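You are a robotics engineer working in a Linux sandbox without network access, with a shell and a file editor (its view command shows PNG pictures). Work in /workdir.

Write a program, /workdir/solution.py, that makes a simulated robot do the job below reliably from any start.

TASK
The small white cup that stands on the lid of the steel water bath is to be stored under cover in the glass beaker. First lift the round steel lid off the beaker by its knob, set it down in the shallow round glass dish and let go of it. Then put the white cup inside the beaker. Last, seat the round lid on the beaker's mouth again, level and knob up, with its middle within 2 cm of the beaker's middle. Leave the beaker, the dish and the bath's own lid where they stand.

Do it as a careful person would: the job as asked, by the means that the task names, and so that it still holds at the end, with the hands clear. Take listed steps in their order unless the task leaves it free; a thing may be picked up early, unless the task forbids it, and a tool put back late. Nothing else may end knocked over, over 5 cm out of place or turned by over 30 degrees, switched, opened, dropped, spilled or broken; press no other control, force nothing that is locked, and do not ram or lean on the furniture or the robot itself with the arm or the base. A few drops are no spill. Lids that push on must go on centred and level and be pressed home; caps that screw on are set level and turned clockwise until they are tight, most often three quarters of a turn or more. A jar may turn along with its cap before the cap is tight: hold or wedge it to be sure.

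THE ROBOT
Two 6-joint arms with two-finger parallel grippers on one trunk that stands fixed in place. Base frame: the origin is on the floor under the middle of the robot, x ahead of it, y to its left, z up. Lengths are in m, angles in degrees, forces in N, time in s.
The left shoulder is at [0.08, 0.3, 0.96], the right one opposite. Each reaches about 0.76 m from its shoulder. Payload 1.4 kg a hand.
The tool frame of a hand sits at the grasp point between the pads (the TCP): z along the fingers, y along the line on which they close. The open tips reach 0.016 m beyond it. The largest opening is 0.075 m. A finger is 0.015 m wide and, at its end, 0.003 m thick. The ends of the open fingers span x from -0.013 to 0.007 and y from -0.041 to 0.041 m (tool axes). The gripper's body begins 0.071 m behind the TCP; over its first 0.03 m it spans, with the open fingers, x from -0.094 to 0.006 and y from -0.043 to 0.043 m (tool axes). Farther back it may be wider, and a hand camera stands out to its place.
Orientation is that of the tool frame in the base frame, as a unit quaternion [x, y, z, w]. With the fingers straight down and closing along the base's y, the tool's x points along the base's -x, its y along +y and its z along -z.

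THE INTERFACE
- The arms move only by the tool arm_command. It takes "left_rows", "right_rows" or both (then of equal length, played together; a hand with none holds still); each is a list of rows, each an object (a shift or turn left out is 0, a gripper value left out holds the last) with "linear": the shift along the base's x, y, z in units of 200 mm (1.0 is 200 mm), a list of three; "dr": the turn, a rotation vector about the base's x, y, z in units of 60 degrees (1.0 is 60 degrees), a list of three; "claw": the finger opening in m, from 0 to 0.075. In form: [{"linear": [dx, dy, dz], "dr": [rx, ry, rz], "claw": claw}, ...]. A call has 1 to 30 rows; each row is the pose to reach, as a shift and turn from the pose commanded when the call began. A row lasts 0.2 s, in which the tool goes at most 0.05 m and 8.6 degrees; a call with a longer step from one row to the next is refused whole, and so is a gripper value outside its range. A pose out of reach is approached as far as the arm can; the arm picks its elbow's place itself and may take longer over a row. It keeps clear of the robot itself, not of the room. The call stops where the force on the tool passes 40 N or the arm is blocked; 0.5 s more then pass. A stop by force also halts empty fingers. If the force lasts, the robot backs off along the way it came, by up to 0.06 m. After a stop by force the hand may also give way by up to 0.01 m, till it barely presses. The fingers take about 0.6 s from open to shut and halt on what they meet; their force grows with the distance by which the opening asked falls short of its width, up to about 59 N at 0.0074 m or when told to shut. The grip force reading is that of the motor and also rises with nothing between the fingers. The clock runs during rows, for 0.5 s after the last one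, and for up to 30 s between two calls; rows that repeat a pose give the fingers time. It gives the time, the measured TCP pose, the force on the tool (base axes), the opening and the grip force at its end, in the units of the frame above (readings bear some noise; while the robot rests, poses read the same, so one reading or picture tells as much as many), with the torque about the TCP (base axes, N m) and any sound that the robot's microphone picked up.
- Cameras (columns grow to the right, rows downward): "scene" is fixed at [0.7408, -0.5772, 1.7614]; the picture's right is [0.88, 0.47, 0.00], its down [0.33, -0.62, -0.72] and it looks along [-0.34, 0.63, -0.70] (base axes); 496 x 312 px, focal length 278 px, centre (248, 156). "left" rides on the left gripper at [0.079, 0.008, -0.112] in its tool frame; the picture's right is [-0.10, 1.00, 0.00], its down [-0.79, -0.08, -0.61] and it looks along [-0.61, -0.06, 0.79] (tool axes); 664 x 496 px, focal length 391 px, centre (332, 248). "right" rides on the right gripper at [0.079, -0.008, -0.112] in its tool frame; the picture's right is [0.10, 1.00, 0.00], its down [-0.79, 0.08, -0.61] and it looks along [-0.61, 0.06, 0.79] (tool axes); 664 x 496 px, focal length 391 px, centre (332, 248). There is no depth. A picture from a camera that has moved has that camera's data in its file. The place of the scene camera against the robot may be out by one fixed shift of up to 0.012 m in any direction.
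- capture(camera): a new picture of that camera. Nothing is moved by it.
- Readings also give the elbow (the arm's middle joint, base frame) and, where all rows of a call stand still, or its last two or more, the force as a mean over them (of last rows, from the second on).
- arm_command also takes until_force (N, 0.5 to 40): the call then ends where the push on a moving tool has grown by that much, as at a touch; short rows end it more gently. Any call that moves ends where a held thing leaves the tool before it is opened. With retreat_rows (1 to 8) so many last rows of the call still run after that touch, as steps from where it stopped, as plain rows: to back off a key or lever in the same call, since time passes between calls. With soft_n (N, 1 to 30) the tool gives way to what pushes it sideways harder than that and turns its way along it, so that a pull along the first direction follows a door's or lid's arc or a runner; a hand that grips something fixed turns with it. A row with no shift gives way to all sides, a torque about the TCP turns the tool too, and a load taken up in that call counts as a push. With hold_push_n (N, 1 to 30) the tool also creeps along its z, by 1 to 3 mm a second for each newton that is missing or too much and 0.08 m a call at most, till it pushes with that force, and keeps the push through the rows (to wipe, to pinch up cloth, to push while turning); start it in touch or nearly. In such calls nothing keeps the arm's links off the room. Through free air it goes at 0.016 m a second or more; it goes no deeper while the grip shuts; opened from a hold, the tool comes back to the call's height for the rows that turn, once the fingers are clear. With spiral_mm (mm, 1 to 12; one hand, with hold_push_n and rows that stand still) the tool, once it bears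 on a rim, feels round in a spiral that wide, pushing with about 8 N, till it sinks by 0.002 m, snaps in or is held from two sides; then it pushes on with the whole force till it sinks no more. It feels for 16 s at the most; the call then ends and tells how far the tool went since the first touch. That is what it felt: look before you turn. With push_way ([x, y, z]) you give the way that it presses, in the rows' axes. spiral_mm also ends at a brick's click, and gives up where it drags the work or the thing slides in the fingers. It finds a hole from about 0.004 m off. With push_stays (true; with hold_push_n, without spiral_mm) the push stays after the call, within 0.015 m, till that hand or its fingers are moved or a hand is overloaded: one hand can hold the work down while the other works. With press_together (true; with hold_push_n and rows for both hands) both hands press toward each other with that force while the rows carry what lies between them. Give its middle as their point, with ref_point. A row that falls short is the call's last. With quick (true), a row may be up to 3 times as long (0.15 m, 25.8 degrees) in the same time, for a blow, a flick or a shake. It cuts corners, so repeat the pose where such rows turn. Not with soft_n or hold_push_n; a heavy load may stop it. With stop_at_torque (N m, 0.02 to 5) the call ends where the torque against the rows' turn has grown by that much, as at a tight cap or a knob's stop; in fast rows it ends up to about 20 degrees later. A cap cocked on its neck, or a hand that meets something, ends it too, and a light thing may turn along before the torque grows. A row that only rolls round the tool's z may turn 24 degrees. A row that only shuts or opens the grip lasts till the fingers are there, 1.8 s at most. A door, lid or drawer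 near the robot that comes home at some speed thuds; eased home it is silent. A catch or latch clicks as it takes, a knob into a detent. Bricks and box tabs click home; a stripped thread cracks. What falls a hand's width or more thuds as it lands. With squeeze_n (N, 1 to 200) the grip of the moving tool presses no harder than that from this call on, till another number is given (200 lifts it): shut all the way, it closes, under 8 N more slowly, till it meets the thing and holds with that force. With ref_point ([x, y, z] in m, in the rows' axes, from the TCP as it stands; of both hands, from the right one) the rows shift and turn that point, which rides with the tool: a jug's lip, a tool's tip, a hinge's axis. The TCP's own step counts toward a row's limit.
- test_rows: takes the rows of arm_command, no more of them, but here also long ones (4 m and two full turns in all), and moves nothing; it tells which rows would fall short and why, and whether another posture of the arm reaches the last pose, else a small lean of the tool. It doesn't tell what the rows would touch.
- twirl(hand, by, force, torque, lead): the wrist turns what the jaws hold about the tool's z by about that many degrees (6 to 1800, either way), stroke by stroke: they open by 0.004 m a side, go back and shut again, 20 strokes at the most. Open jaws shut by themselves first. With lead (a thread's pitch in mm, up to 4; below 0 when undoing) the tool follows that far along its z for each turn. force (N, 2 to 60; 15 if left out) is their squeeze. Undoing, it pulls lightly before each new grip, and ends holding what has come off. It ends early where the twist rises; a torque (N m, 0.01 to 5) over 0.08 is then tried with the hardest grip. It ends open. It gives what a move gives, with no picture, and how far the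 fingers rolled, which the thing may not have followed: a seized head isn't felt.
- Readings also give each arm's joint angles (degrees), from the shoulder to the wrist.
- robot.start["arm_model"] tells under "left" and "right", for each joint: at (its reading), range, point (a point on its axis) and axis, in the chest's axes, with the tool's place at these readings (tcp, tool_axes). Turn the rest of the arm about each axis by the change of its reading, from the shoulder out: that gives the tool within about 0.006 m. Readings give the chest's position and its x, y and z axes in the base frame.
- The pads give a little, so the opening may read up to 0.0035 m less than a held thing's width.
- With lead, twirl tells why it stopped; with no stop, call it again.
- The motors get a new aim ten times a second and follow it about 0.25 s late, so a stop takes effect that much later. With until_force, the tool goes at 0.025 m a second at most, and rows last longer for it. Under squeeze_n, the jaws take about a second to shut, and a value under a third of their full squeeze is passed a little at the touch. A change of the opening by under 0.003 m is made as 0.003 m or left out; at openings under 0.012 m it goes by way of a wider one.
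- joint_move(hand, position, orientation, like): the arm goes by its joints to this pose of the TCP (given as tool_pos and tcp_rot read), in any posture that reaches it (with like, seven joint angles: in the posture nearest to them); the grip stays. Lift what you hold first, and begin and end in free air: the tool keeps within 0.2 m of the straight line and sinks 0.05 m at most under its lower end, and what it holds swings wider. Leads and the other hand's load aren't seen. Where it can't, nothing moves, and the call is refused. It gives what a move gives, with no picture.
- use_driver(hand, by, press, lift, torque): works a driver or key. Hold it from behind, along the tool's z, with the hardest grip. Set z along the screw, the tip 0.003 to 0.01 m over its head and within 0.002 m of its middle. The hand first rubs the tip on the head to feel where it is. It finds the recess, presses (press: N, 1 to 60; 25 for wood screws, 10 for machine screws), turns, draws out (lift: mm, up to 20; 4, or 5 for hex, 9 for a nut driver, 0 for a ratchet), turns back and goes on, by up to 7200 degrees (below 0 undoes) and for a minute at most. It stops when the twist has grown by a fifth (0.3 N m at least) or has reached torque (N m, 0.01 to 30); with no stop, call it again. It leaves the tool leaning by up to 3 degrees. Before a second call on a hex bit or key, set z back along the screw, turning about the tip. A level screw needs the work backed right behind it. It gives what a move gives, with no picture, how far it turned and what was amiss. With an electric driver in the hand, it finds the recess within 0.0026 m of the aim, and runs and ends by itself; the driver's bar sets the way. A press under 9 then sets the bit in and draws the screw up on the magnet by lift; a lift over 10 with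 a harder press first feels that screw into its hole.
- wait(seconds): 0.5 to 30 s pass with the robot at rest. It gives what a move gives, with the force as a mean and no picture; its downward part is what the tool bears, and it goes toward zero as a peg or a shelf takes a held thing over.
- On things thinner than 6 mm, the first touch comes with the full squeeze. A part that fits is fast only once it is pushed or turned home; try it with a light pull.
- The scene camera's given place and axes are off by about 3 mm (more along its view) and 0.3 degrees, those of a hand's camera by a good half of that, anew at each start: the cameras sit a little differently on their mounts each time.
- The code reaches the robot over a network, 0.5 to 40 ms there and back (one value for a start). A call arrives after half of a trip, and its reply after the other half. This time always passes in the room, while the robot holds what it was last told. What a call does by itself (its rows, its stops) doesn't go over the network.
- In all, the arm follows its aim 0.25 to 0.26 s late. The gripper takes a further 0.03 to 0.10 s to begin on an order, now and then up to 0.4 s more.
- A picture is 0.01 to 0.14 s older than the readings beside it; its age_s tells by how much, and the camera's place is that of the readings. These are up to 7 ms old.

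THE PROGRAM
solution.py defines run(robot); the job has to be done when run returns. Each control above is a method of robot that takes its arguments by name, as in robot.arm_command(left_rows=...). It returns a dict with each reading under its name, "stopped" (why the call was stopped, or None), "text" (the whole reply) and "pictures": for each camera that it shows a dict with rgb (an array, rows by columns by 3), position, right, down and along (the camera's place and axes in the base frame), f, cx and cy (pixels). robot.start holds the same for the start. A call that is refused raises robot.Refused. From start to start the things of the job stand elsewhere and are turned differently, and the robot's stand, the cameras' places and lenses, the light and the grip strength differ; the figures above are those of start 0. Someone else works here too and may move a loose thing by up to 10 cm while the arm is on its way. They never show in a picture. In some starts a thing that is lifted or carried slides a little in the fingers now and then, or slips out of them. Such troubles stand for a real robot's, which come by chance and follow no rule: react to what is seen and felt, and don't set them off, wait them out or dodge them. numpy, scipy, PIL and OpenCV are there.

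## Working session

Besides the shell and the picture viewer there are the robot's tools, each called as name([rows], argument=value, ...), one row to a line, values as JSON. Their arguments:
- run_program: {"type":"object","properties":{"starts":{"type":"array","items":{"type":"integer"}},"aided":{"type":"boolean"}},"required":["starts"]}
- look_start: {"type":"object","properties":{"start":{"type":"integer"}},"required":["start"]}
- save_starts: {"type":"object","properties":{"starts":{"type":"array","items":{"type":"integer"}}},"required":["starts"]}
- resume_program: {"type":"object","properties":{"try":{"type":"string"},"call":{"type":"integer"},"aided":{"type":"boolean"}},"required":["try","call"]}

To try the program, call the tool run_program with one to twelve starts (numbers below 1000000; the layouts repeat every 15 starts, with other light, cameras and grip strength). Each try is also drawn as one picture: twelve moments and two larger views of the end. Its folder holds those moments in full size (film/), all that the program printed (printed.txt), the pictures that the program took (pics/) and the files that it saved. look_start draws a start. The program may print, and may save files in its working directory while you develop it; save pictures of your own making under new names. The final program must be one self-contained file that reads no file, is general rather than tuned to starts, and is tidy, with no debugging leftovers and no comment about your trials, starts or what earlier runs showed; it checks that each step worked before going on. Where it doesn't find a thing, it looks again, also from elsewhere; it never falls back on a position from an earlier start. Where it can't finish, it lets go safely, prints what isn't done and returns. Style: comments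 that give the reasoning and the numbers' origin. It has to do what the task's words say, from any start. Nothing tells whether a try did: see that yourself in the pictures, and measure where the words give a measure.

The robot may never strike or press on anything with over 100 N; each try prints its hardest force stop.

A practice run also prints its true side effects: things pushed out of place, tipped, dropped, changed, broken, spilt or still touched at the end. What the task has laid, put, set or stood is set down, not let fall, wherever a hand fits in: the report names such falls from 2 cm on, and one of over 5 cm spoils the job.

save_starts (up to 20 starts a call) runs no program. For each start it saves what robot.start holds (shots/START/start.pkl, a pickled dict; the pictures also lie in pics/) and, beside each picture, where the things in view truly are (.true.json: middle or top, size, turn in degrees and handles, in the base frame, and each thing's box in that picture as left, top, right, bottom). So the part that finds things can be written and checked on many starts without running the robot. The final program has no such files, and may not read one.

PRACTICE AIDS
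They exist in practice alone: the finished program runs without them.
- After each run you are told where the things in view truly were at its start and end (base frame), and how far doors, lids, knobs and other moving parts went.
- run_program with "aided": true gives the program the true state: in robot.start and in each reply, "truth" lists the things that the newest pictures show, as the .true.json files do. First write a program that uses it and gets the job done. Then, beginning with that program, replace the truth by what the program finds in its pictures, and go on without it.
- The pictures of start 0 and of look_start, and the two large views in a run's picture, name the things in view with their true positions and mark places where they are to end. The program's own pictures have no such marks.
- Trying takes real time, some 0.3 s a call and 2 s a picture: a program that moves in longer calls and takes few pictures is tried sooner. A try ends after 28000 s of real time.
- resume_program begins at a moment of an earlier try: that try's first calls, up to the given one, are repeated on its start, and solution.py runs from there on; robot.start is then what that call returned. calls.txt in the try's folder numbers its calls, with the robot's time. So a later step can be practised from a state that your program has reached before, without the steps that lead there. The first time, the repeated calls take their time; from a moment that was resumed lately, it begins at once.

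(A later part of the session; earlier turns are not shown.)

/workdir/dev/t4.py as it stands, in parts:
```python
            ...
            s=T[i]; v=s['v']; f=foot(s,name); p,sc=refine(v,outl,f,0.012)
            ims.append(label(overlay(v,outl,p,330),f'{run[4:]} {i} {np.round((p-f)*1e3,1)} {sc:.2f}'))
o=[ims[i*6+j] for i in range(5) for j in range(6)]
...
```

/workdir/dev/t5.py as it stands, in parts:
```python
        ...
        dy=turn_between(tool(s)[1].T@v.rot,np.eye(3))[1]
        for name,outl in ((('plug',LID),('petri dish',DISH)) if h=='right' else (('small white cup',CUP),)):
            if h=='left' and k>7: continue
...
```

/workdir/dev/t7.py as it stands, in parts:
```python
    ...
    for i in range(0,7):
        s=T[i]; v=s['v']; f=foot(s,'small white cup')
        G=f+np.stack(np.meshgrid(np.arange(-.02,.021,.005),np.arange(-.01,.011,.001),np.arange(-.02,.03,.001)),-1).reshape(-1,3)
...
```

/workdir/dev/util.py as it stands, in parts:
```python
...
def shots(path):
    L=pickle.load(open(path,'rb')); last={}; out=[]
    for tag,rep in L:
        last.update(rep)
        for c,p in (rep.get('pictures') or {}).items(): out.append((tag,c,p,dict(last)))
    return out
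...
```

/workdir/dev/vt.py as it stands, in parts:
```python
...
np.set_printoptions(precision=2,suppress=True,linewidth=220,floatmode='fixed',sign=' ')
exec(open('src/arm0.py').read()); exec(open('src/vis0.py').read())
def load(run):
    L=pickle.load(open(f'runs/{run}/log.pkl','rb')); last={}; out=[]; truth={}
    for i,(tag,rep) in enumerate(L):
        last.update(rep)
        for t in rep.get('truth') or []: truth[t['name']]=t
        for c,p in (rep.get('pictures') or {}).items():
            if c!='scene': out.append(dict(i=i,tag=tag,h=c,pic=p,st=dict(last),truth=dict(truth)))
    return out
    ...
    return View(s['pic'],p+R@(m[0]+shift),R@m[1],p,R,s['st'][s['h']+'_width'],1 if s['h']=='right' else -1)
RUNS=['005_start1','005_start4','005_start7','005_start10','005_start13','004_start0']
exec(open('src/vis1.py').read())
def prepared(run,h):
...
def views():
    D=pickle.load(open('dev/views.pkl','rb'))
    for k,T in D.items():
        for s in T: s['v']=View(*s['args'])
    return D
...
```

View /workdir/dev/a.png

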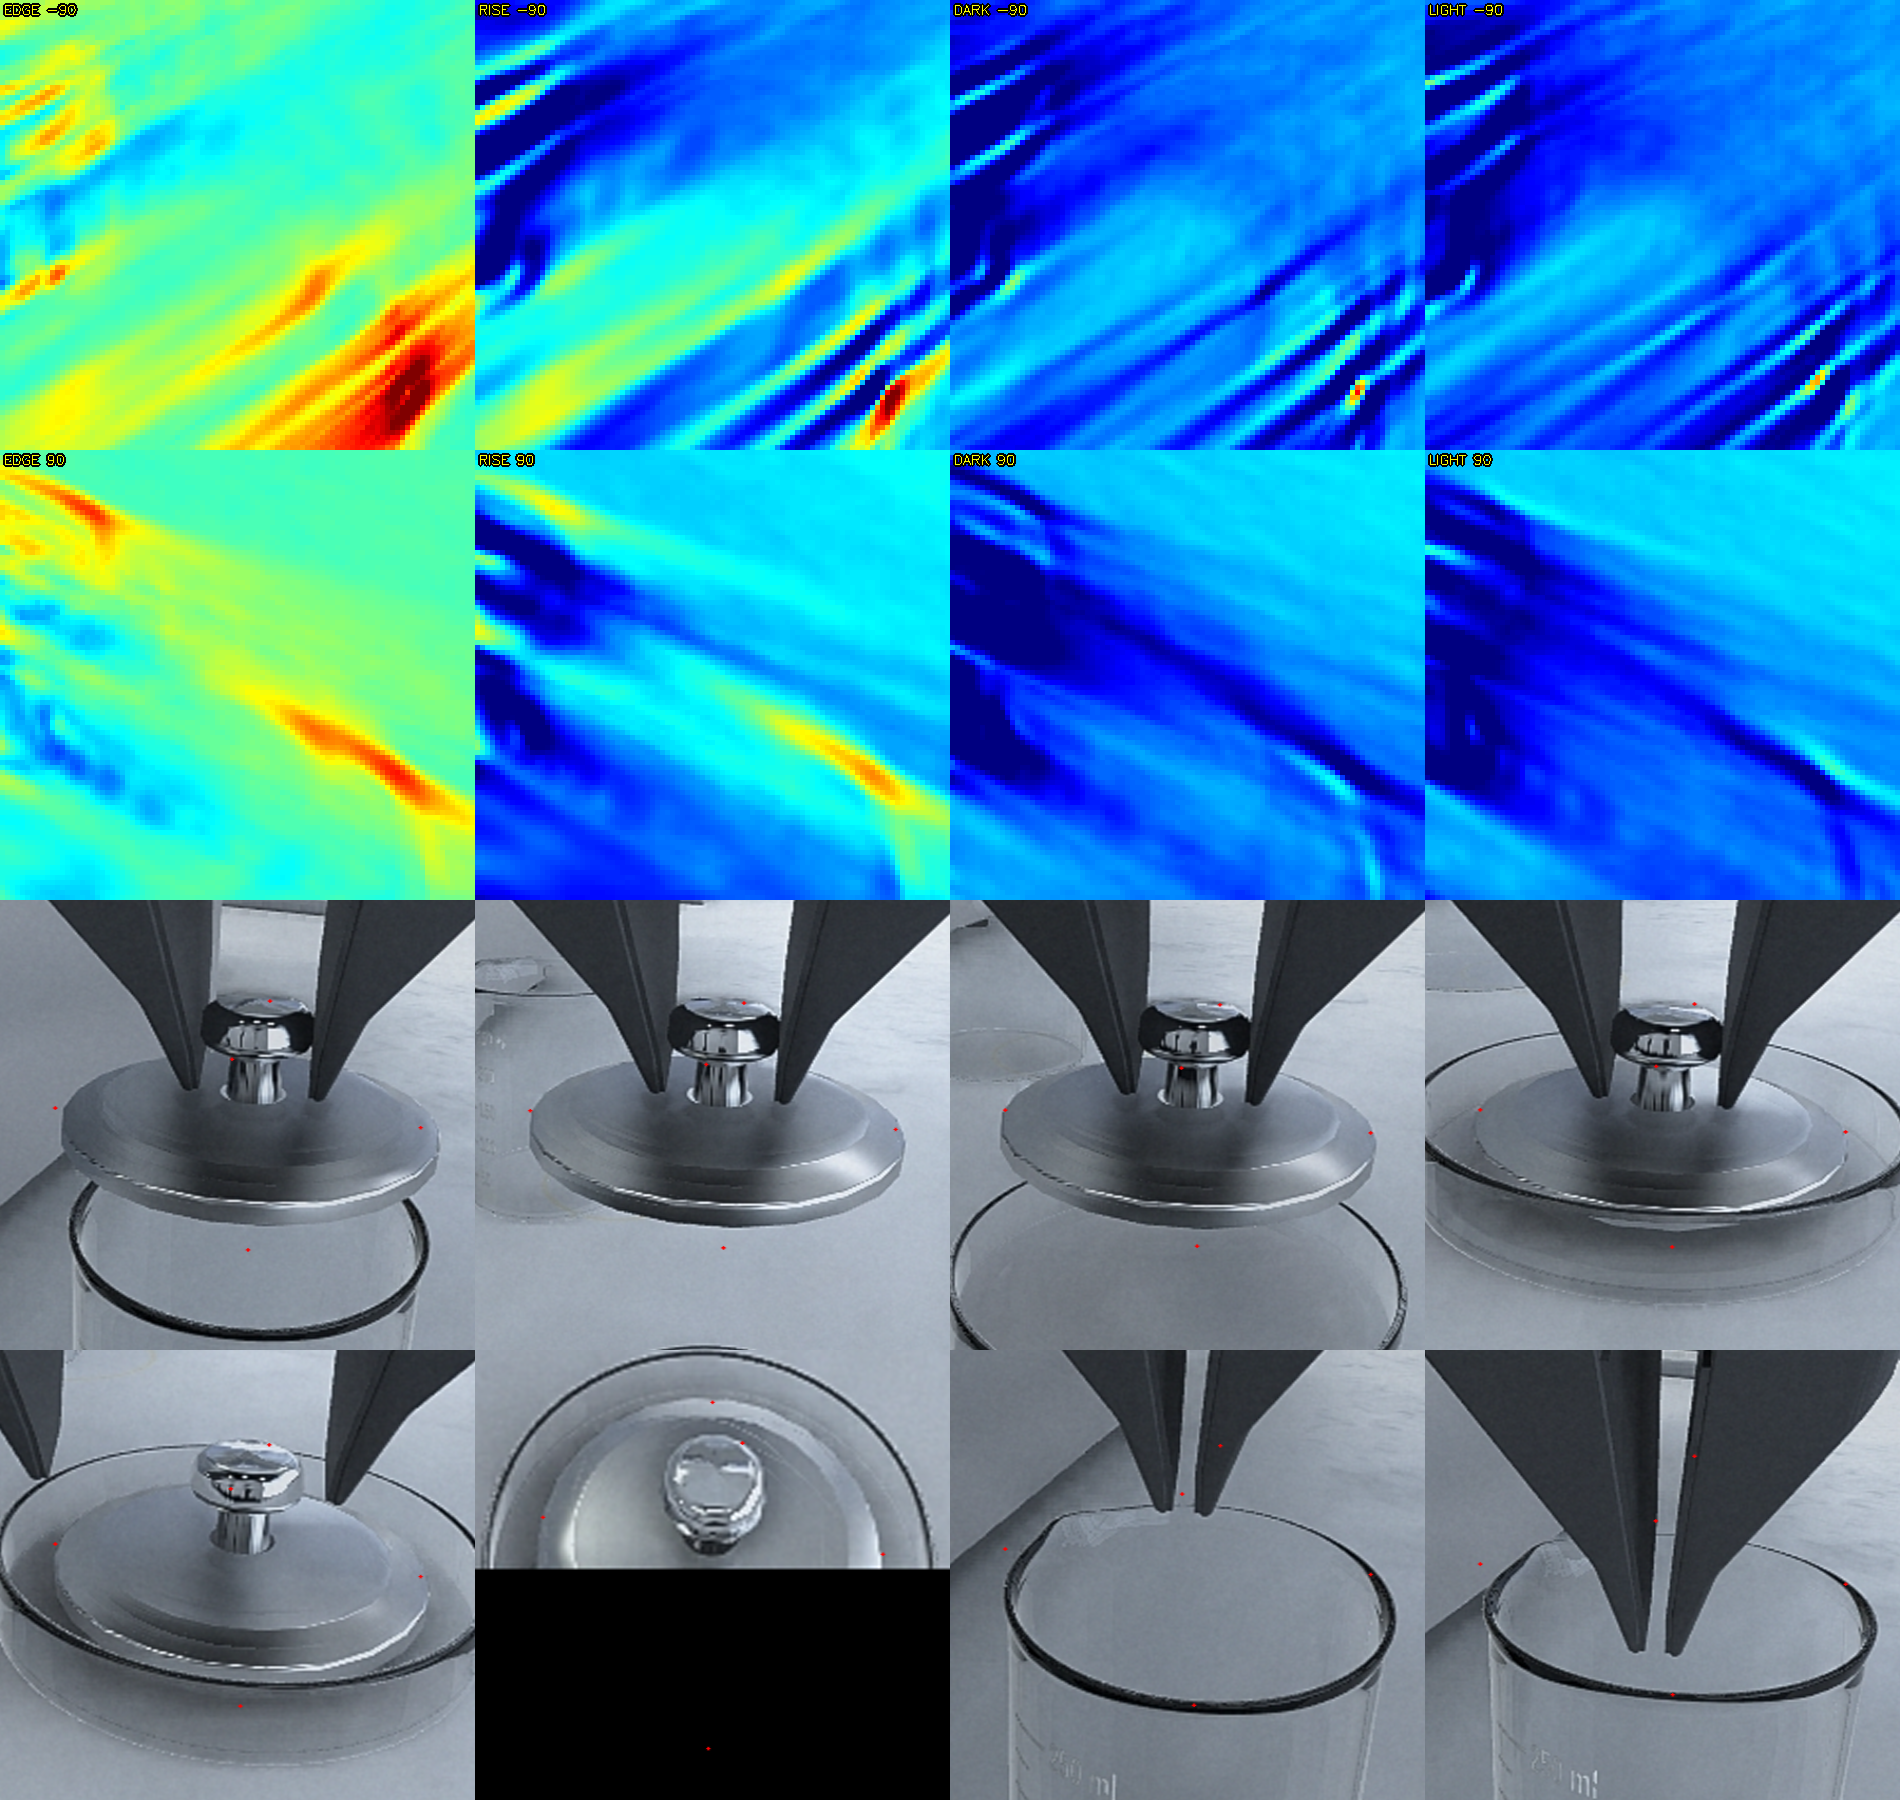

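```bash
cd /workdir; rm -f src/arm0.bak; cp src/arm0.py dev/arm0.py; cp src/vis0.py dev/vis0.py; cp src/vis1.py dev/vis1.py; sed -i 's#src/arm0#dev/arm0#; s#src/vis0#dev/vis0#; s#src/vis1#dev/vis1#' dev/vt.py; rm src/*.py
cat > src/a_head.py <<'E'
"""Stores the white cup under cover in the glass beaker."""

import itertools

import cv2
import numpy as np
from scipy.spatial.transform import Rotation

UP = np.array([0.0, 0.0, 1.0])

BENCH = 0.900
BATH_TOP = 1.187
BEAKER_RIM = BENCH + 0.095
DISH_RIM = BENCH + 0.014
GLASS_FLOOR = BENCH + 0.003
BEAKER_BORE = 0.0315
CUP_HEIGHT, CUP_RADIUS = 0.021, 0.015
KNOB_HEIGHT = 0.022

FINGER = np.array([[6.9, 14.8, -30.0], [6.5, 7.5, -11.7], [6.2, 2.7, 16.3],
                   [5.4, 0.1, 16.3], [-7.6, 0.0, 14.6], [-33.7, 0.9, -18.0]]) / 1000
FINGER_ROOT = np.array([[7.0, 27.0, -54.0], [-56.0, 1.0, -46.0]]) / 1000


class Trouble(Exception):
    """A step did not work out; it may be tried again."""


def turn(vector):
    return cv2.Rodrigues(np.asarray(vector, float))[0]


def turn_between(new, old):
    return Rotation.from_matrix(new @ old.T).as_rotvec()


def attitude(yaw, pitch, lean=0.0):
    yaw, pitch, lean = np.radians([yaw, pitch, lean])
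    return turn([0, 0, yaw]) @ turn([lean, 0, 0]) @ turn([0, -pitch, 0]) @ np.diag([-1.0, 1.0, -1.0])


def heading(yaw):
    return np.array([np.cos(np.radians(yaw)), np.sin(np.radians(yaw)), 0.0])


def unit(vectors):
    return vectors / np.linalg.norm(vectors, axis=-1, keepdims=True)


def apart(a, b):
    return np.linalg.norm((a - b)[..., :2], axis=-1)


def grid(*ranges):
    return np.stack(np.meshgrid(*ranges, indexing="ij"), -1).reshape(-1, len(ranges))


def climb(rate, start, steps):
    pattern = grid(*[[0.0, -1.0, 1.0]] * len(steps)) @ steps
    scale = 1.0
    for _ in range(60):
        trials = start + scale * pattern
        scores = rate(trials)
        best = np.argmax(scores)
        start = trials[best]
        if best == 0:
            scale /= 2
            if scale < 0.1:
                break
    return start, scores[best]

E
cat > src/b_vision.py <<'E'

EDGE, RISE, FALL, DARK, LIGHT = range(5)


def arc(radius, height, first, last, kind, count):
    angle = np.radians(first + (last - first) * (np.arange(count) + 0.5) / count)
    cos, sin, zero = np.cos(angle), np.sin(angle), np.zeros(count)
    return np.c_[radius * cos, radius * sin, zero + height, -sin, cos, zero, zero + kind]


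def line(start, end, kind, count):
    start, end = np.array(start, float), np.array(end, float)
    points = start + ((np.arange(count) + 0.5) / count)[:, None] * (end - start)
    return np.c_[points, np.tile([*(end - start), kind], (count, 1))]


def flanks(low_radius, low, high_radius, high, kind, count):
    foot, top = np.array([0.1 * low_radius, low_radius, low]), np.array([0.1 * high_radius, high_radius, high])
    return np.vstack([line(foot, top, kind, count), line(top * [1, -1, 1], foot * [1, -1, 1], kind, count)])


DISH = arc(0.0435, -0.0005, 0, 360, DARK, 56)
BEAKER = np.vstack([arc(0.0352, -0.0016, -105, 105, RISE, 20), arc(0.0336, -0.0008, -105, 105, FALL, 20),
                    arc(0.0344, -0.0008, 105, 255, DARK, 16)])
LID = np.vstack([arc(0.0337, 0.004, 60, 300, EDGE, 28), arc(0.0337, 0.004, -60, 60, LIGHT, 8),
                 arc(0.034, 0.0003, -80, 80, EDGE, 12), arc(0.0268, 0.0077, -100, 100, EDGE, 8),
                 arc(0.0064, 0.0084, -80, 80, EDGE, 4), flanks(0.0046, 0.009, 0.0046, 0.015, EDGE, 3),
                 flanks(0.01, 0.02, 0.01, 0.024, EDGE, 2), arc(0.0092, 0.0252, 110, 250, EDGE, 7),
                 arc(0.0085, 0.0178, -70, 70, EDGE, 5)])
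COVERED_BEAKER = np.vstack([LID, BEAKER[:40]])
CUP = np.vstack([arc(0.0134, 0.021, 0, 360, LIGHT, 20), flanks(0.0149, 0.017, 0.0149, 0.0205, FALL, 3),
                 flanks(0.0117, 0.002, 0.0131, 0.016, EDGE, 8), arc(0.0117, 0.0, -75, 75, RISE, 10),
                 arc(0.0149, 0.0172, -75, 75, FALL, 10)])


class View:
    def __init__(self, picture, pos, rot, eye, eye_axes, width):
        self.grey = cv2.cvtColor(picture["rgb"], cv2.COLOR_RGB2GRAY)
        self.focal, self.middle = picture["f"], np.array([picture["cx"], picture["cy"]]) - 0.5
        self.pos, self.rot, self.width = pos, rot, width
        self.origin, self.axes = pos + rot @ eye, rot @ eye_axes
        hidden = np.zeros(self.grey.shape, np.uint8)
        for sign in (1, -1):
            corners = np.vstack([FINGER_ROOT[:1], FINGER, FINGER_ROOT[1:]]) + [0, width / 2, 0]
            pixels = self.project(pos + (corners * [1, sign, 1]) @ rot.T)
            cv2.fillPoly(hidden, [pixels.round().astype(np.int32)], 1)
        hidden[int(self.project(pos + rot @ [0.007, 0, -0.05])[1]):] = 1
        self.free = (1 - cv2.dilate(hidden, np.ones((7, 7), np.uint8))).astype(np.float32)
        self.filtered = {}

    def project(self, points):
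        local = (points - self.origin) @ self.axes
        return local[..., :2] / np.maximum(local[..., 2:], 1e-3) * self.focal + self.middle

    def rays(self, pixels):
        flat = (pixels - self.middle) / self.focal
        return np.concatenate([flat, np.ones_like(flat[..., :1])], -1) @ self.axes.T

    def straight_edges(self):
        found = cv2.createLineSegmentDetector().detect(self.grey)[0]
        ends = np.zeros((0, 2, 2)) if found is None else found.reshape(-1, 2, 2).astype(float)
        length = np.linalg.norm(ends[:, 0] - ends[:, 1], axis=1)
        column, row = ends.mean(1).astype(int).T
        keep = (length > 18) & (cv2.erode(self.free, np.ones((15, 15)))[row, column] > 0)
        rays = self.rays(ends[keep])
        return unit(np.cross(rays[:, 0], rays[:, 1])) @ self.rot, np.minimum(length[keep], 120)

    def slopes(self, blur):
        if blur not in self.filtered:
            smooth = cv2.GaussianBlur(self.grey.astype(np.float32), (0, 0), blur)
            first = [cv2.Sobel(smooth, -1, *order, scale=blur / 8) for order in ((1, 0), (0, 1))]
            second = [cv2.Sobel(smooth, -1, *order, scale=blur ** 2 / 4) for order in ((2, 0), (1, 1), (0, 2))]
            self.filtered[blur] = cv2.merge(first + second + [self.free])
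        return self.filtered[blur]

    def respond(self, outline, places, frames, blur, faint):
        frames, outline = (frames @ self.axes).astype(np.float32), outline.astype(np.float32)
        points = outline[:, :3] @ frames + ((places - self.origin) @ self.axes).astype(np.float32)[:, None]
        ways = outline[:, 3:6] @ frames
        depth = np.maximum(points[..., 2], 1e-3)
        x, y = points[..., 0] / depth, points[..., 1] / depth
        nx, ny = y * ways[..., 2] - ways[..., 1], ways[..., 0] - x * ways[..., 2]
        size = np.hypot(nx, ny) + 1e-9
        nx, ny = nx / size, ny / size
        focal, column, row = np.float32([self.focal, *self.middle])
        seen = cv2.remap(self.slopes(blur), x * focal + column, y * focal + row, cv2.INTER_LINEAR)
        gx, gy, gxx, gxy, gyy, free = np.moveaxis(seen, -1, 0)
        across = gx * nx + gy * ny
        bend = gxx * nx * nx + 2 * gxy * nx * ny + gyy * ny * ny
        kind = outline[:, 6].astype(int)
        signal = np.where(kind >= DARK, bend, np.where(kind == EDGE, np.abs(across), across))
        signal = np.where((kind == FALL) | (kind == LIGHT), -signal, signal)
        clutter = np.where(kind >= DARK, np.abs(gxx + gyy - bend) + np.abs(across) / 2, np.abs(gy * nx - gx * ny))
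        return (signal - clutter) / (np.abs(signal) + clutter + faint), free

    def facing(self, places, axes):
        axes = np.broadcast_to(axes, places.shape)
        side = unit(np.cross(axes, self.origin - places))
        return np.stack([np.cross(side, axes), side, axes], 1)

    def match(self, outline, places, axes=UP, blur=1.1, faint=3.0):
        frames, scores = self.facing(places, axes), []
        for first in range(0, len(places), 200):
            value, free = self.respond(outline, places[first:first + 200], frames[first:first + 200], blur, faint)
            scores.append((value * free).sum(1) / np.maximum(free.sum(1), 0.65 * len(outline)))
        return np.concatenate(scores)

    def pixel_steps(self, outline, place):
        ray = place - self.origin
        distance = np.linalg.norm(ray)
        side = unit(np.cross(ray, UP))
        steps = [side, np.cross(ray, side) / distance, ray / np.abs(outline[:, :2]).max()]
        return np.array(steps) * distance / self.focal

    def fit(self, outline, seed, height):
        steps = self.pixel_steps(outline, seed)

        def rate(places):
            return self.match(outline, places) - 0.01 * ((places[:, 2] - height) / 0.004) ** 2

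        trials = seed + grid(np.arange(-4, 5), np.arange(-4, 5), np.arange(-3, 4)) @ steps
        return climb(rate, trials[np.argmax(rate(trials))], steps / 2)

    def search(self, outline, height, allowed):
        rows, columns = self.grey.shape
        rays = self.rays(grid(np.arange(0.0, columns, 3), np.arange(-30.0, 0.7 * rows, 3)))
        rays = rays[rays[:, 2] * (height - self.origin[2]) > 1e-6]
        places = self.origin + rays * ((height - self.origin[2]) / rays[:, 2:])
        places = places[allowed(places)]
        if len(places) == 0:
            return None, 0.0
        scores, fits = self.match(outline, places, blur=1.8, faint=2.0), []
        pixels = self.project(places)
        for _ in range(5):
            best = np.argmax(scores)
            fits.append(self.fit(outline, places[best], height))
            scores[np.linalg.norm(pixels - pixels[best], axis=1) < 8] = -1
        return max(fits, key=lambda found: found[1])

    def fit_held(self, outline, place, axis, pivot):
        """pivot: height on the thing's axis about which it may have tilted."""
        hinge = place + axis * pivot
        tilts = unit(np.array([np.cross(self.rot[:, 1], axis), self.rot[:, 1]]))

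        def unpack(trials):
            axes = unit(axis + trials[:, 3:] @ tilts)
            return trials[:, :3] - axes * pivot, axes

        def rater(blur):
            def rate(trials):
                moved = np.linalg.norm(trials[:, :3] - hinge, axis=1) / 0.006
                tilted = np.linalg.norm(trials[:, 3:], axis=1) / 0.15
                return self.match(outline, *unpack(trials), blur=blur) - 0.01 * (moved ** 2 + tilted ** 2)
            return rate

        steps = np.diag([0, 0, 0, 1, 1]) / self.focal * 0.14 / np.abs(outline[:, :2]).max()
        steps[:3, :3] = self.pixel_steps(outline, hinge)
        trials = np.r_[hinge, 0, 0] + grid(np.arange(-6, 7, 3), np.arange(-24, 25, 3), np.arange(-3, 4, 1.5),
                                           np.arange(-12, 13, 3), [0]) @ steps
        scores = rater(1.8)(trials)
        fits = [climb(rater(1.1), trials[i], steps) for i in np.argsort(-scores)[:3]]
        best, score = max(fits, key=lambda found: found[1])
        places, axes = unpack(best[None])
        return places[0], axes[0], score


def camera_shift(views):
    def rater(blur):
        def rate(shifts):
            total = 0.0
            for view in views:
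                parts = []
                for sign, kind in ((1, RISE), (-1, FALL)):
                    corners = (FINGER + [0, view.width / 2, 0]) * [1, sign, 1]
                    parts += [line(a, b, kind, n) for a, b, n in zip(corners, corners[1:], (6, 12, 2, 6, 8))]
                frames = np.broadcast_to(view.rot.T, (len(shifts), 3, 3))
                total += view.respond(np.vstack(parts), view.pos - shifts @ view.rot.T, frames, blur, 15.0)[0].mean(1)
            return total / len(views)
        return rate

    trials = grid(*[np.arange(-0.0075, 0.008, 0.0015)] * 3)
    steps = views[0].axes.T @ views[0].rot * [[0.0004], [0.0004], [0.001]]
    rough, _ = climb(rater(2.0), trials[np.argmax(rater(2.0)(trials))], steps)
    return climb(rater(1.0), rough, steps / 2)

E
cat > src/c_arm.py <<'E'

class Arm:
    def __init__(self, robot, side):
        self.robot, self.side = robot, side
        start = robot.start
        model = start["arm_model"][side]
        self.real = [i for i, axis in enumerate(model["axis"]) if np.any(axis)]
        chest = np.array(start["chest position"])
        self.zero = np.radians(model["at"])[self.real]
        self.limits = np.radians(model["range"])[self.real]
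        self.pivots = np.array(model["point"])[self.real] + chest
        self.axes = unit(np.array(model["axis"])[self.real])
        self.tool_pos = np.array(model["tcp"]) + chest
        self.tool_rot = Rotation.from_matrix(np.array(model["tool_axes"]).T).as_matrix()
        self.offset, self.anchor, self.slack = np.zeros(6), np.zeros(3), np.zeros(6)
        self.read(start)
        self.home = self.joints
        picture = start["pictures"][side]
        self.eye = self.rot.T @ (picture["position"] - self.pos)
        camera = Rotation.from_matrix(np.array([picture[key] for key in ("right", "down", "along")]).T)
        self.eye_axes = self.rot.T @ camera.as_matrix()

    def forward(self, joints):
        rot, shift, pivots, axes = np.eye(3), np.zeros(3), [], []
        for pivot, axis, angle in zip(self.pivots, self.axes, joints - self.zero):
            pivots.append(rot @ pivot + shift)
            axes.append(rot @ axis)
            rot = rot @ turn(axis * angle)
            shift = pivots[-1] - rot @ pivot
        pos = rot @ self.tool_pos + shift
        return pos, rot @ self.tool_rot, np.hstack([np.cross(axes, pos - pivots), axes]).T

    def inverse(self, pos, rot, joints):
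        for _ in range(30):
            at, facing, jacobian = self.forward(joints)
            error = np.r_[pos - at, turn_between(rot, facing)]
            if np.abs(error).max() < 2e-5:
                break
            step = np.linalg.solve(jacobian.T @ jacobian + 1e-5 * np.eye(6), jacobian.T @ error)
            joints = joints + step / max(1.0, np.abs(step).max() / 0.3)
            joints[2] = max(joints[2], np.radians(16))
        return joints

    def pose(self, joints):
        pos, rot, _ = self.forward(joints + self.offset)
        return pos - self.anchor, rot

    def solve(self, pos, rot, joints):
        return self.inverse(pos + self.anchor, rot, joints + self.offset) - self.offset

    def reaches(self, pos, rot, elbow=27):
        joints = self.solve(pos, rot, self.joints)
        margin = np.radians(3)
        return (np.linalg.norm(self.pose(joints)[0] - pos) < 0.001 and joints[2] > np.radians(elbow)
                and np.all((joints > self.limits[:, 0] + margin) & (joints < self.limits[:, 1] - margin)))

    def steepest(self, points, yaw, least, most, lean=0.0):
        for pitch in range(least, most + 1):
            if all(self.reaches(point, attitude(yaw, pitch, lean)) for point in points):
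                return pitch
        raise Trouble("out of the %s arm's reach" % self.side)

    def azimuth(self, point):
        x, y, _ = point - self.pivots[0]
        return np.degrees(np.arctan2(y, x))

    def read(self, reply):
        pos = np.array(reply[self.side + "_tool_pos"])
        rot = Rotation.from_quat(reply[self.side + "_tcp_rot"]).as_matrix()
        self.joints = self.inverse(pos, rot, np.radians(reply[self.side + "_joint angles"])[self.real])
        self.pos, self.rot = self.pose(self.joints)
        self.width = reply[self.side + "_width"]

    def send(self, rows, **options):
        reply = self.robot.arm_command(**{self.side + "_rows": rows}, **options)
        self.read(reply)
        if reply["stopped"]:
            self.slack = np.zeros(6)
            raise Trouble("the %s arm stopped: %s" % (self.side, reply["stopped"]))

    def move(self, pos, rot=None, step=0.035):
        shift, swing = pos - self.pos, turn_between(self.rot if rot is None else rot, self.rot)
        count = int(max(1, np.ceil(np.linalg.norm(shift) / step), np.ceil(np.linalg.norm(swing) / np.radians(6))))
        count = min(count, 29)
        from_pos, from_rot, _ = self.forward(self.joints + self.slack)
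        joints, rows = self.joints, []
        for share in np.arange(1, count + 1) / count:
            goal = self.solve(self.pos + shift * share, turn(swing * share) @ self.rot, joints)
            stretch = apart(self.pos + shift * share, self.pivots[0])
            play = np.radians([0.14, 1.15 * stretch, 0.25, 0.28, 0.15, 0.2])
            moving = np.abs(goal - joints) > np.radians(0.06) / count
            self.slack = np.where(moving, np.sign(goal - joints) * play, self.slack)
            joints = goal
            to_pos, to_rot, _ = self.forward(joints + self.slack)
            rows.append({"linear": ((to_pos - from_pos) / 0.2).tolist(),
                         "dr": (np.degrees(turn_between(to_rot, from_rot)) / 60).tolist()})
        self.send(rows + rows[-1:])

    def settle(self, pos, rot, step=0.008, tolerance=0.0013, tries=4):
        for _ in range(tries):
            self.move(pos, rot, step)
            if np.linalg.norm(pos - self.pos) < tolerance:
                break
        return np.linalg.norm(pos - self.pos)

    def grip(self, width, **options):
        self.send([{"claw": float(width)}], **options)

    def shoot(self):
        return self.robot.capture(camera=self.side)["pictures"][self.side], self.joints, self.width

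    def view(self, shot):
        picture, joints, width = shot
        return View(picture, *self.pose(joints), self.eye, self.eye_axes, width)

    def look(self):
        return self.view(self.shoot())

    def calibrate(self, shots):
        shift, score = camera_shift([self.view(shot) for shot in shots])
        if score < 0.3:
            raise Trouble("the %s camera does not show its fingers" % self.side)
        self.eye = self.eye + shift
        edges = [(shot[1], *self.view(shot).straight_edges()) for shot in shots]

        def rater(spread):
            def rate(offsets):
                votes = 0.0
                for joints, normals, lengths in edges:
                    _, rot, jacobian = self.forward(joints)
                    turns = [Rotation.from_rotvec(offsets[:, [i]] * jacobian[3:, 3 + i]) for i in range(3)]
                    rots = (turns[0] * turns[1] * turns[2]).as_matrix() @ rot
                    miss = np.abs(rots @ normals.T).min(1)
                    votes += np.exp(-(miss / spread) ** 2 / 2) @ lengths
                return votes
            return rate

        trials = grid(*[np.radians(np.arange(-9.0, 9.5))] * 3)
        best = trials[np.argmax(np.concatenate([rater(0.014)(some) for some in np.array_split(trials, 60)]))]
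        best, _ = climb(rater(0.008), best, np.radians(0.5) * np.eye(3))
        self.offset = np.r_[0, 0, 0, best]
        self.anchor = self.forward(self.home + self.offset)[0] - self.forward(self.home)[0]
        self.pos, self.rot = self.pose(self.joints)

E
cat > dev/wrap.py <<'E'

# ---- development wrapper ----
import pickle as _pk, traceback as _tb, sys as _sys, time as _time
_LOG=[]; _TRUTH={}; _CLOCK=[0]
def _note(*a): _LOG.append(('note',_CLOCK[0],' '.join(str(np.round(x,4).tolist()) if isinstance(x,(np.ndarray,float,np.floating)) else str(x) for x in a)))
class _Proxy:
    def __init__(s,r):
        s._r=r; s.start=r.start; s.Refused=r.Refused; s._n=0; s._t(r.start); _LOG.append(('start',r.start))
    def _t(s,rep):
        for t in rep.get('truth') or []: _TRUTH[t['name']]=t
    def __getattr__(s,k):
        f=getattr(s._r,k)
        def g(**kw):
            rep=f(**kw); s._n+=1; s._t(rep); _CLOCK[0]=rep.get('clock',_CLOCK[0])
            _LOG.append(('call',s._n,k,kw,{a:b for a,b in rep.items() if a!='pictures'})); return rep
        return g
def _caller(n=2):
    f=_sys._getframe(n); o=[]
    while f and len(o)<3:
        if not f.f_code.co_name.startswith(('_','<')): o.append(f.f_code.co_name)
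        f=f.f_back
    return '<'.join(o)
def _patch():
    v0=View.__init__
    def _init(s,*a):
        v0(s,*a); s.n=len(_LOG); _LOG.append(('view',s.n,a,dict(_TRUTH),_caller(),_CLOCK[0]))
    View.__init__=_init
    def _name(o): return [k for k,v in globals().items() if v is o][0]
    for nm in ('search','fit_held'):
        def mk(nm,f):
            def _g(s,o,*a,**k):
                r=f(s,o,*a,**k); _LOG.append((nm,s.n,_name(o),[x for x in a if not callable(x)],r,_caller())); return r
            return _g
        setattr(View,nm,mk(nm,getattr(View,nm)))
    m0=Arm.move
    def _move(s,pos,rot=None,*a,**k):
        R=s.rot if rot is None else rot
        try: m0(s,pos,rot,*a,**k)
        finally: _LOG.append(('move',s.side,np.array(pos),R,s.pos,s.rot,s.joints,s.width,_caller()))
    Arm.move=_move
    c0=Arm.calibrate
    def _cal(s,shots):
        e=s.eye; c0(s,shots); _note('calib',s.side,np.degrees(s.offset[3:]).round(2),(s.eye-e)*1e3)
    Arm.calibrate=_cal
    t0=Trouble.__init__
    def _ti(s,*a): Exception.__init__(s,*a); _note('TROUBLE',*a,_caller())
    Trouble.__init__=_ti
_run=run
def run(robot):
    _patch()
    try: _run(_Proxy(robot))
    finally: _pk.dump(_LOG,open('log.pkl','wb'))
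E
cat > build.sh <<'E'
#!/bin/sh
# build.sh [final]
cd /workdir; cat src/a_head.py src/b_vision.py src/c_arm.py src/d_job.py > dev/core.py
if [ "$1" = final ]; then cp dev/core.py solution.py; else cat dev/core.py dev/wrap.py > solution.py; fi
python -c "import ast;ast.parse(open('/workdir/solution.py').read())"
E
chmod +x build.sh; echo "def run(robot): pass" > src/d_job.py; ./build.sh
cat > dev/t9.py <<'E'
import pickle,time,numpy as np
np.set_printoptions(precision=2,suppress=True,linewidth=220,floatmode='fixed',sign=' ')
exec(open('dev/core.py').read())
for run in ['005_start1','005_start4','005_start7','005_start10','005_start13']:
    L=pickle.load(open(f'runs/{run}/log.pkl','rb'))
    class R: start=L[0][1]
    for h in ('right','left'):
        a=Arm(R,h); shots=[]; truth={}
        for tag,rep in L:
            for t in rep.get('truth') or []: truth[t['name']]=t
            if h+'_width' in rep: a.read(rep)
            if tag!='start' and h in (rep.get('pictures') or {}): shots.append((rep['pictures'][h],a.joints,a.width))
        t=time.time(); a.calibrate(shots[:3] if h=='right' else [shots[0],shots[1],shots[7]]); print(run,h,np.degrees(a.offset[3:]),f'{time.time()-t:.1f}s')
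        box=lambda P:(P[:,0]>0.3)&(P[:,0]<0.75)&(np.abs(P[:,1])<0.65)
        for nm,o,z in ((('plug',COVERED_BEAKER,BEAKER_RIM),('plug',LID,BEAKER_RIM),('petri dish',DISH,DISH_RIM)) if h=='right' else (('small white cup',CUP,BATH_TOP),)):
            f=np.r_[truth[nm]['centre'][:2],z]; out=[]; t=time.time()
            for s in shots[:8 if h=='left' else 10]:
                p,sc=a.view(s).search(o,z,box)
                out.append('-' if p is None else (f'{sc:.2f}'+str(np.round((p-f)*1e3).astype(int).tolist()).replace(' ','') if np.linalg.norm(p-f)<0.03 else f'X{sc:.2f}'))
            print('   ',nm[:5],' '.join(out),f'{(time.time()-t)/10:.1f}s',flush=True)
E
time python dev/t9.py
```

```text
005_start1 right [-3.31 -0.25 -2.50] 0.6s
    plug X0.12 0.40[0,-1,1] 0.36[2,3,1] 0.41[1,-1,1] 0.47[2,0,0] 0.49[2,0,1] 0.53[2,0,1] 0.47[2,2,0] X0.12 X0.08 0.4s
    plug X0.21 0.38[4,1,-1] 0.40[-7,1,4] 0.36[3,0,0] 0.37[3,0,0] 0.41[3,0,1] 0.48[2,0,1] 0.36[2,1,1] X0.18 X0.13 0.3s
    petri 0.55[3,-3,-2] 0.57[3,-1,-1] X0.08 X0.01 X-0.01 X-0.01 X0.01 X-0.01 0.55[2,-2,-1] 0.34[1,-2,0] 0.2s
005_start1 left [ 2.12  0.06  1.88] 0.6s
    small 0.37[-9,-3,-2] 0.44[-7,0,-1] 0.42[-5,-1,-2] 0.41[-1,-1,-1] 0.44[-2,-1,-2] 0.44[-1,2,-1] 0.42[-3,-2,0] 0.40[-3,-3,-1] 0.1s
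005_start4 right [ 1.00  0.12  1.19] 0.6s
    plug X0.11 0.34[4,-3,-2] 0.28[3,-3,0] 0.33[3,-5,0] 0.38[2,-4,1] 0.38[1,-4,2] 0.46[1,-4,2] 0.35[-1,-2,3] 0.26[2,-4,0] X0.11 0.4s
    plug X0.15 0.38[5,-2,-3] 0.31[3,-2,0] 0.33[3,-5,0] 0.39[2,-4,1] 0.39[2,-4,1] 0.47[2,-3,1] 0.34[0,-2,2] 0.26[3,-3,-1] X0.14 0.3s
    petri X0.01 0.51[4,-4,-4] 0.50[6,-2,-6] X0.03 X-0.01 X-0.02 X-0.01 X-0.01 0.54[2,-4,-1] 0.37[1,-3,-1] 0.2s
005_start4 left [ 2.56  0.19  0.62] 0.6s
    small 0.21[-10,-5,-8] 0.44[-8,-6,-7] 0.43[-3,-6,-7] X0.21 X0.18 0.40[0,-4,-6] X0.15 0.33[-20,-6,-4] 0.1s
005_start7 right [ 0.88  0.12 -1.06] 0.6s
    plug 0.37[-5,-3,2] 0.41[-2,-3,1] X0.10 0.43[-1,-5,0] 0.49[0,-5,1] 0.49[0,-5,1] 0.49[-1,-5,1] 0.48[-1,-3,0] 0.45[-3,-5,1] 0.25[-2,-6,1] 0.4s
    plug 0.31[-11,-3,3] 0.52[-13,0,5] X0.23 0.40[-11,-3,4] 0.42[1,-5,1] 0.43[1,-5,0] 0.42[-1,-5,1] 0.42[1,-4,0] 0.37[-2,-5,1] 0.23[6,-7,-2] 0.3s
    petri 0.61[1,-6,-2] 0.60[1,-5,-1] X0.03 0.53[0,-6,-1] 0.40[1,-7,0] X-0.02 X-0.01 X-0.00 0.56[-1,-6,-1] 0.36[-2,-6,0] 0.2s
005_start7 left [ 5.38  0.00 -1.50] 0.7s
    small X0.27 0.35[-14,2,3] 0.40[-9,4,-3] 0.41[-2,3,-3] X0.10 0.38[3,3,-1] 0.43[6,1,2] X0.14 0.1s
005_start10 right [ 1.06  1.38 -2.94] 0.7s
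    plug X0.12 0.35[1,1,-2] 0.32[1,2,-1] 0.41[5,0,-3] 0.45[4,0,-2] 0.47[3,-1,-1] 0.52[2,-1,0] 0.46[1,1,0] 0.45[2,0,-2] X0.13 0.4s
    plug X0.22 0.37[0,0,1] X0.24 0.35[7,1,-4] 0.37[4,0,-1] 0.39[3,-1,-1] 0.48[5,2,-1] 0.35[4,2,-1] 0.36[3,1,-3] X0.19 0.3s
    petri 0.62[3,0,-5] 0.63[4,2,-4] 0.57[4,3,-5] 0.63[4,-1,-3] 0.37[-3,0,3] X-0.01 X0.15 0.37[0,2,1] 0.64[2,-1,-3] 0.41[2,-1,-1] 0.2s
005_start10 left [-2.50  1.06 -1.25] 0.7s
    small 0.43[-15,-2,1] 0.50[-10,1,0] 0.48[-10,0,0] 0.46[-4,0,0] 0.52[-7,0,0] 0.50[-2,3,-1] 0.45[-2,-1,0] 0.43[-2,-1,-1] 0.1s
005_start13 right [ 1.56  2.75 -5.06] 0.6s
    plug X0.13 0.34[3,-4,-2] 0.26[6,-4,0] 0.38[9,-3,-2] 0.42[7,-5,1] 0.43[7,-5,0] 0.45[7,-6,1] 0.42[7,-3,0] X0.11 X0.12 0.4s
    plug X0.22 0.33[5,-2,-2] 0.31[0,-6,0] 0.38[8,-4,-1] 0.42[8,-5,0] 0.42[9,-5,0] X0.48 0.38[6,-4,1] X0.18 X0.18 0.3s
    petri 0.58[5,-5,-4] 0.64[5,-3,-3] 0.36[1,-1,2] X0.07 X0.01 X0.00 X0.14 X-0.00 0.59[4,-6,-3] 0.39[4,-6,-2] 0.2s
005_start13 left [-0.06  0.63  2.00] 0.7s
    small 0.35[-16,-8,0] 0.41[-8,-3,0] 0.46[-7,-4,0] 0.43[-1,-3,-1] 0.49[-2,-3,-1] 0.45[-2,0,-1] 0.50[-1,-3,-2] 0.43[-16,-5,0] 0.1s
real	0m55.387s
user	0m52.027s
sys	0m3.578s
```

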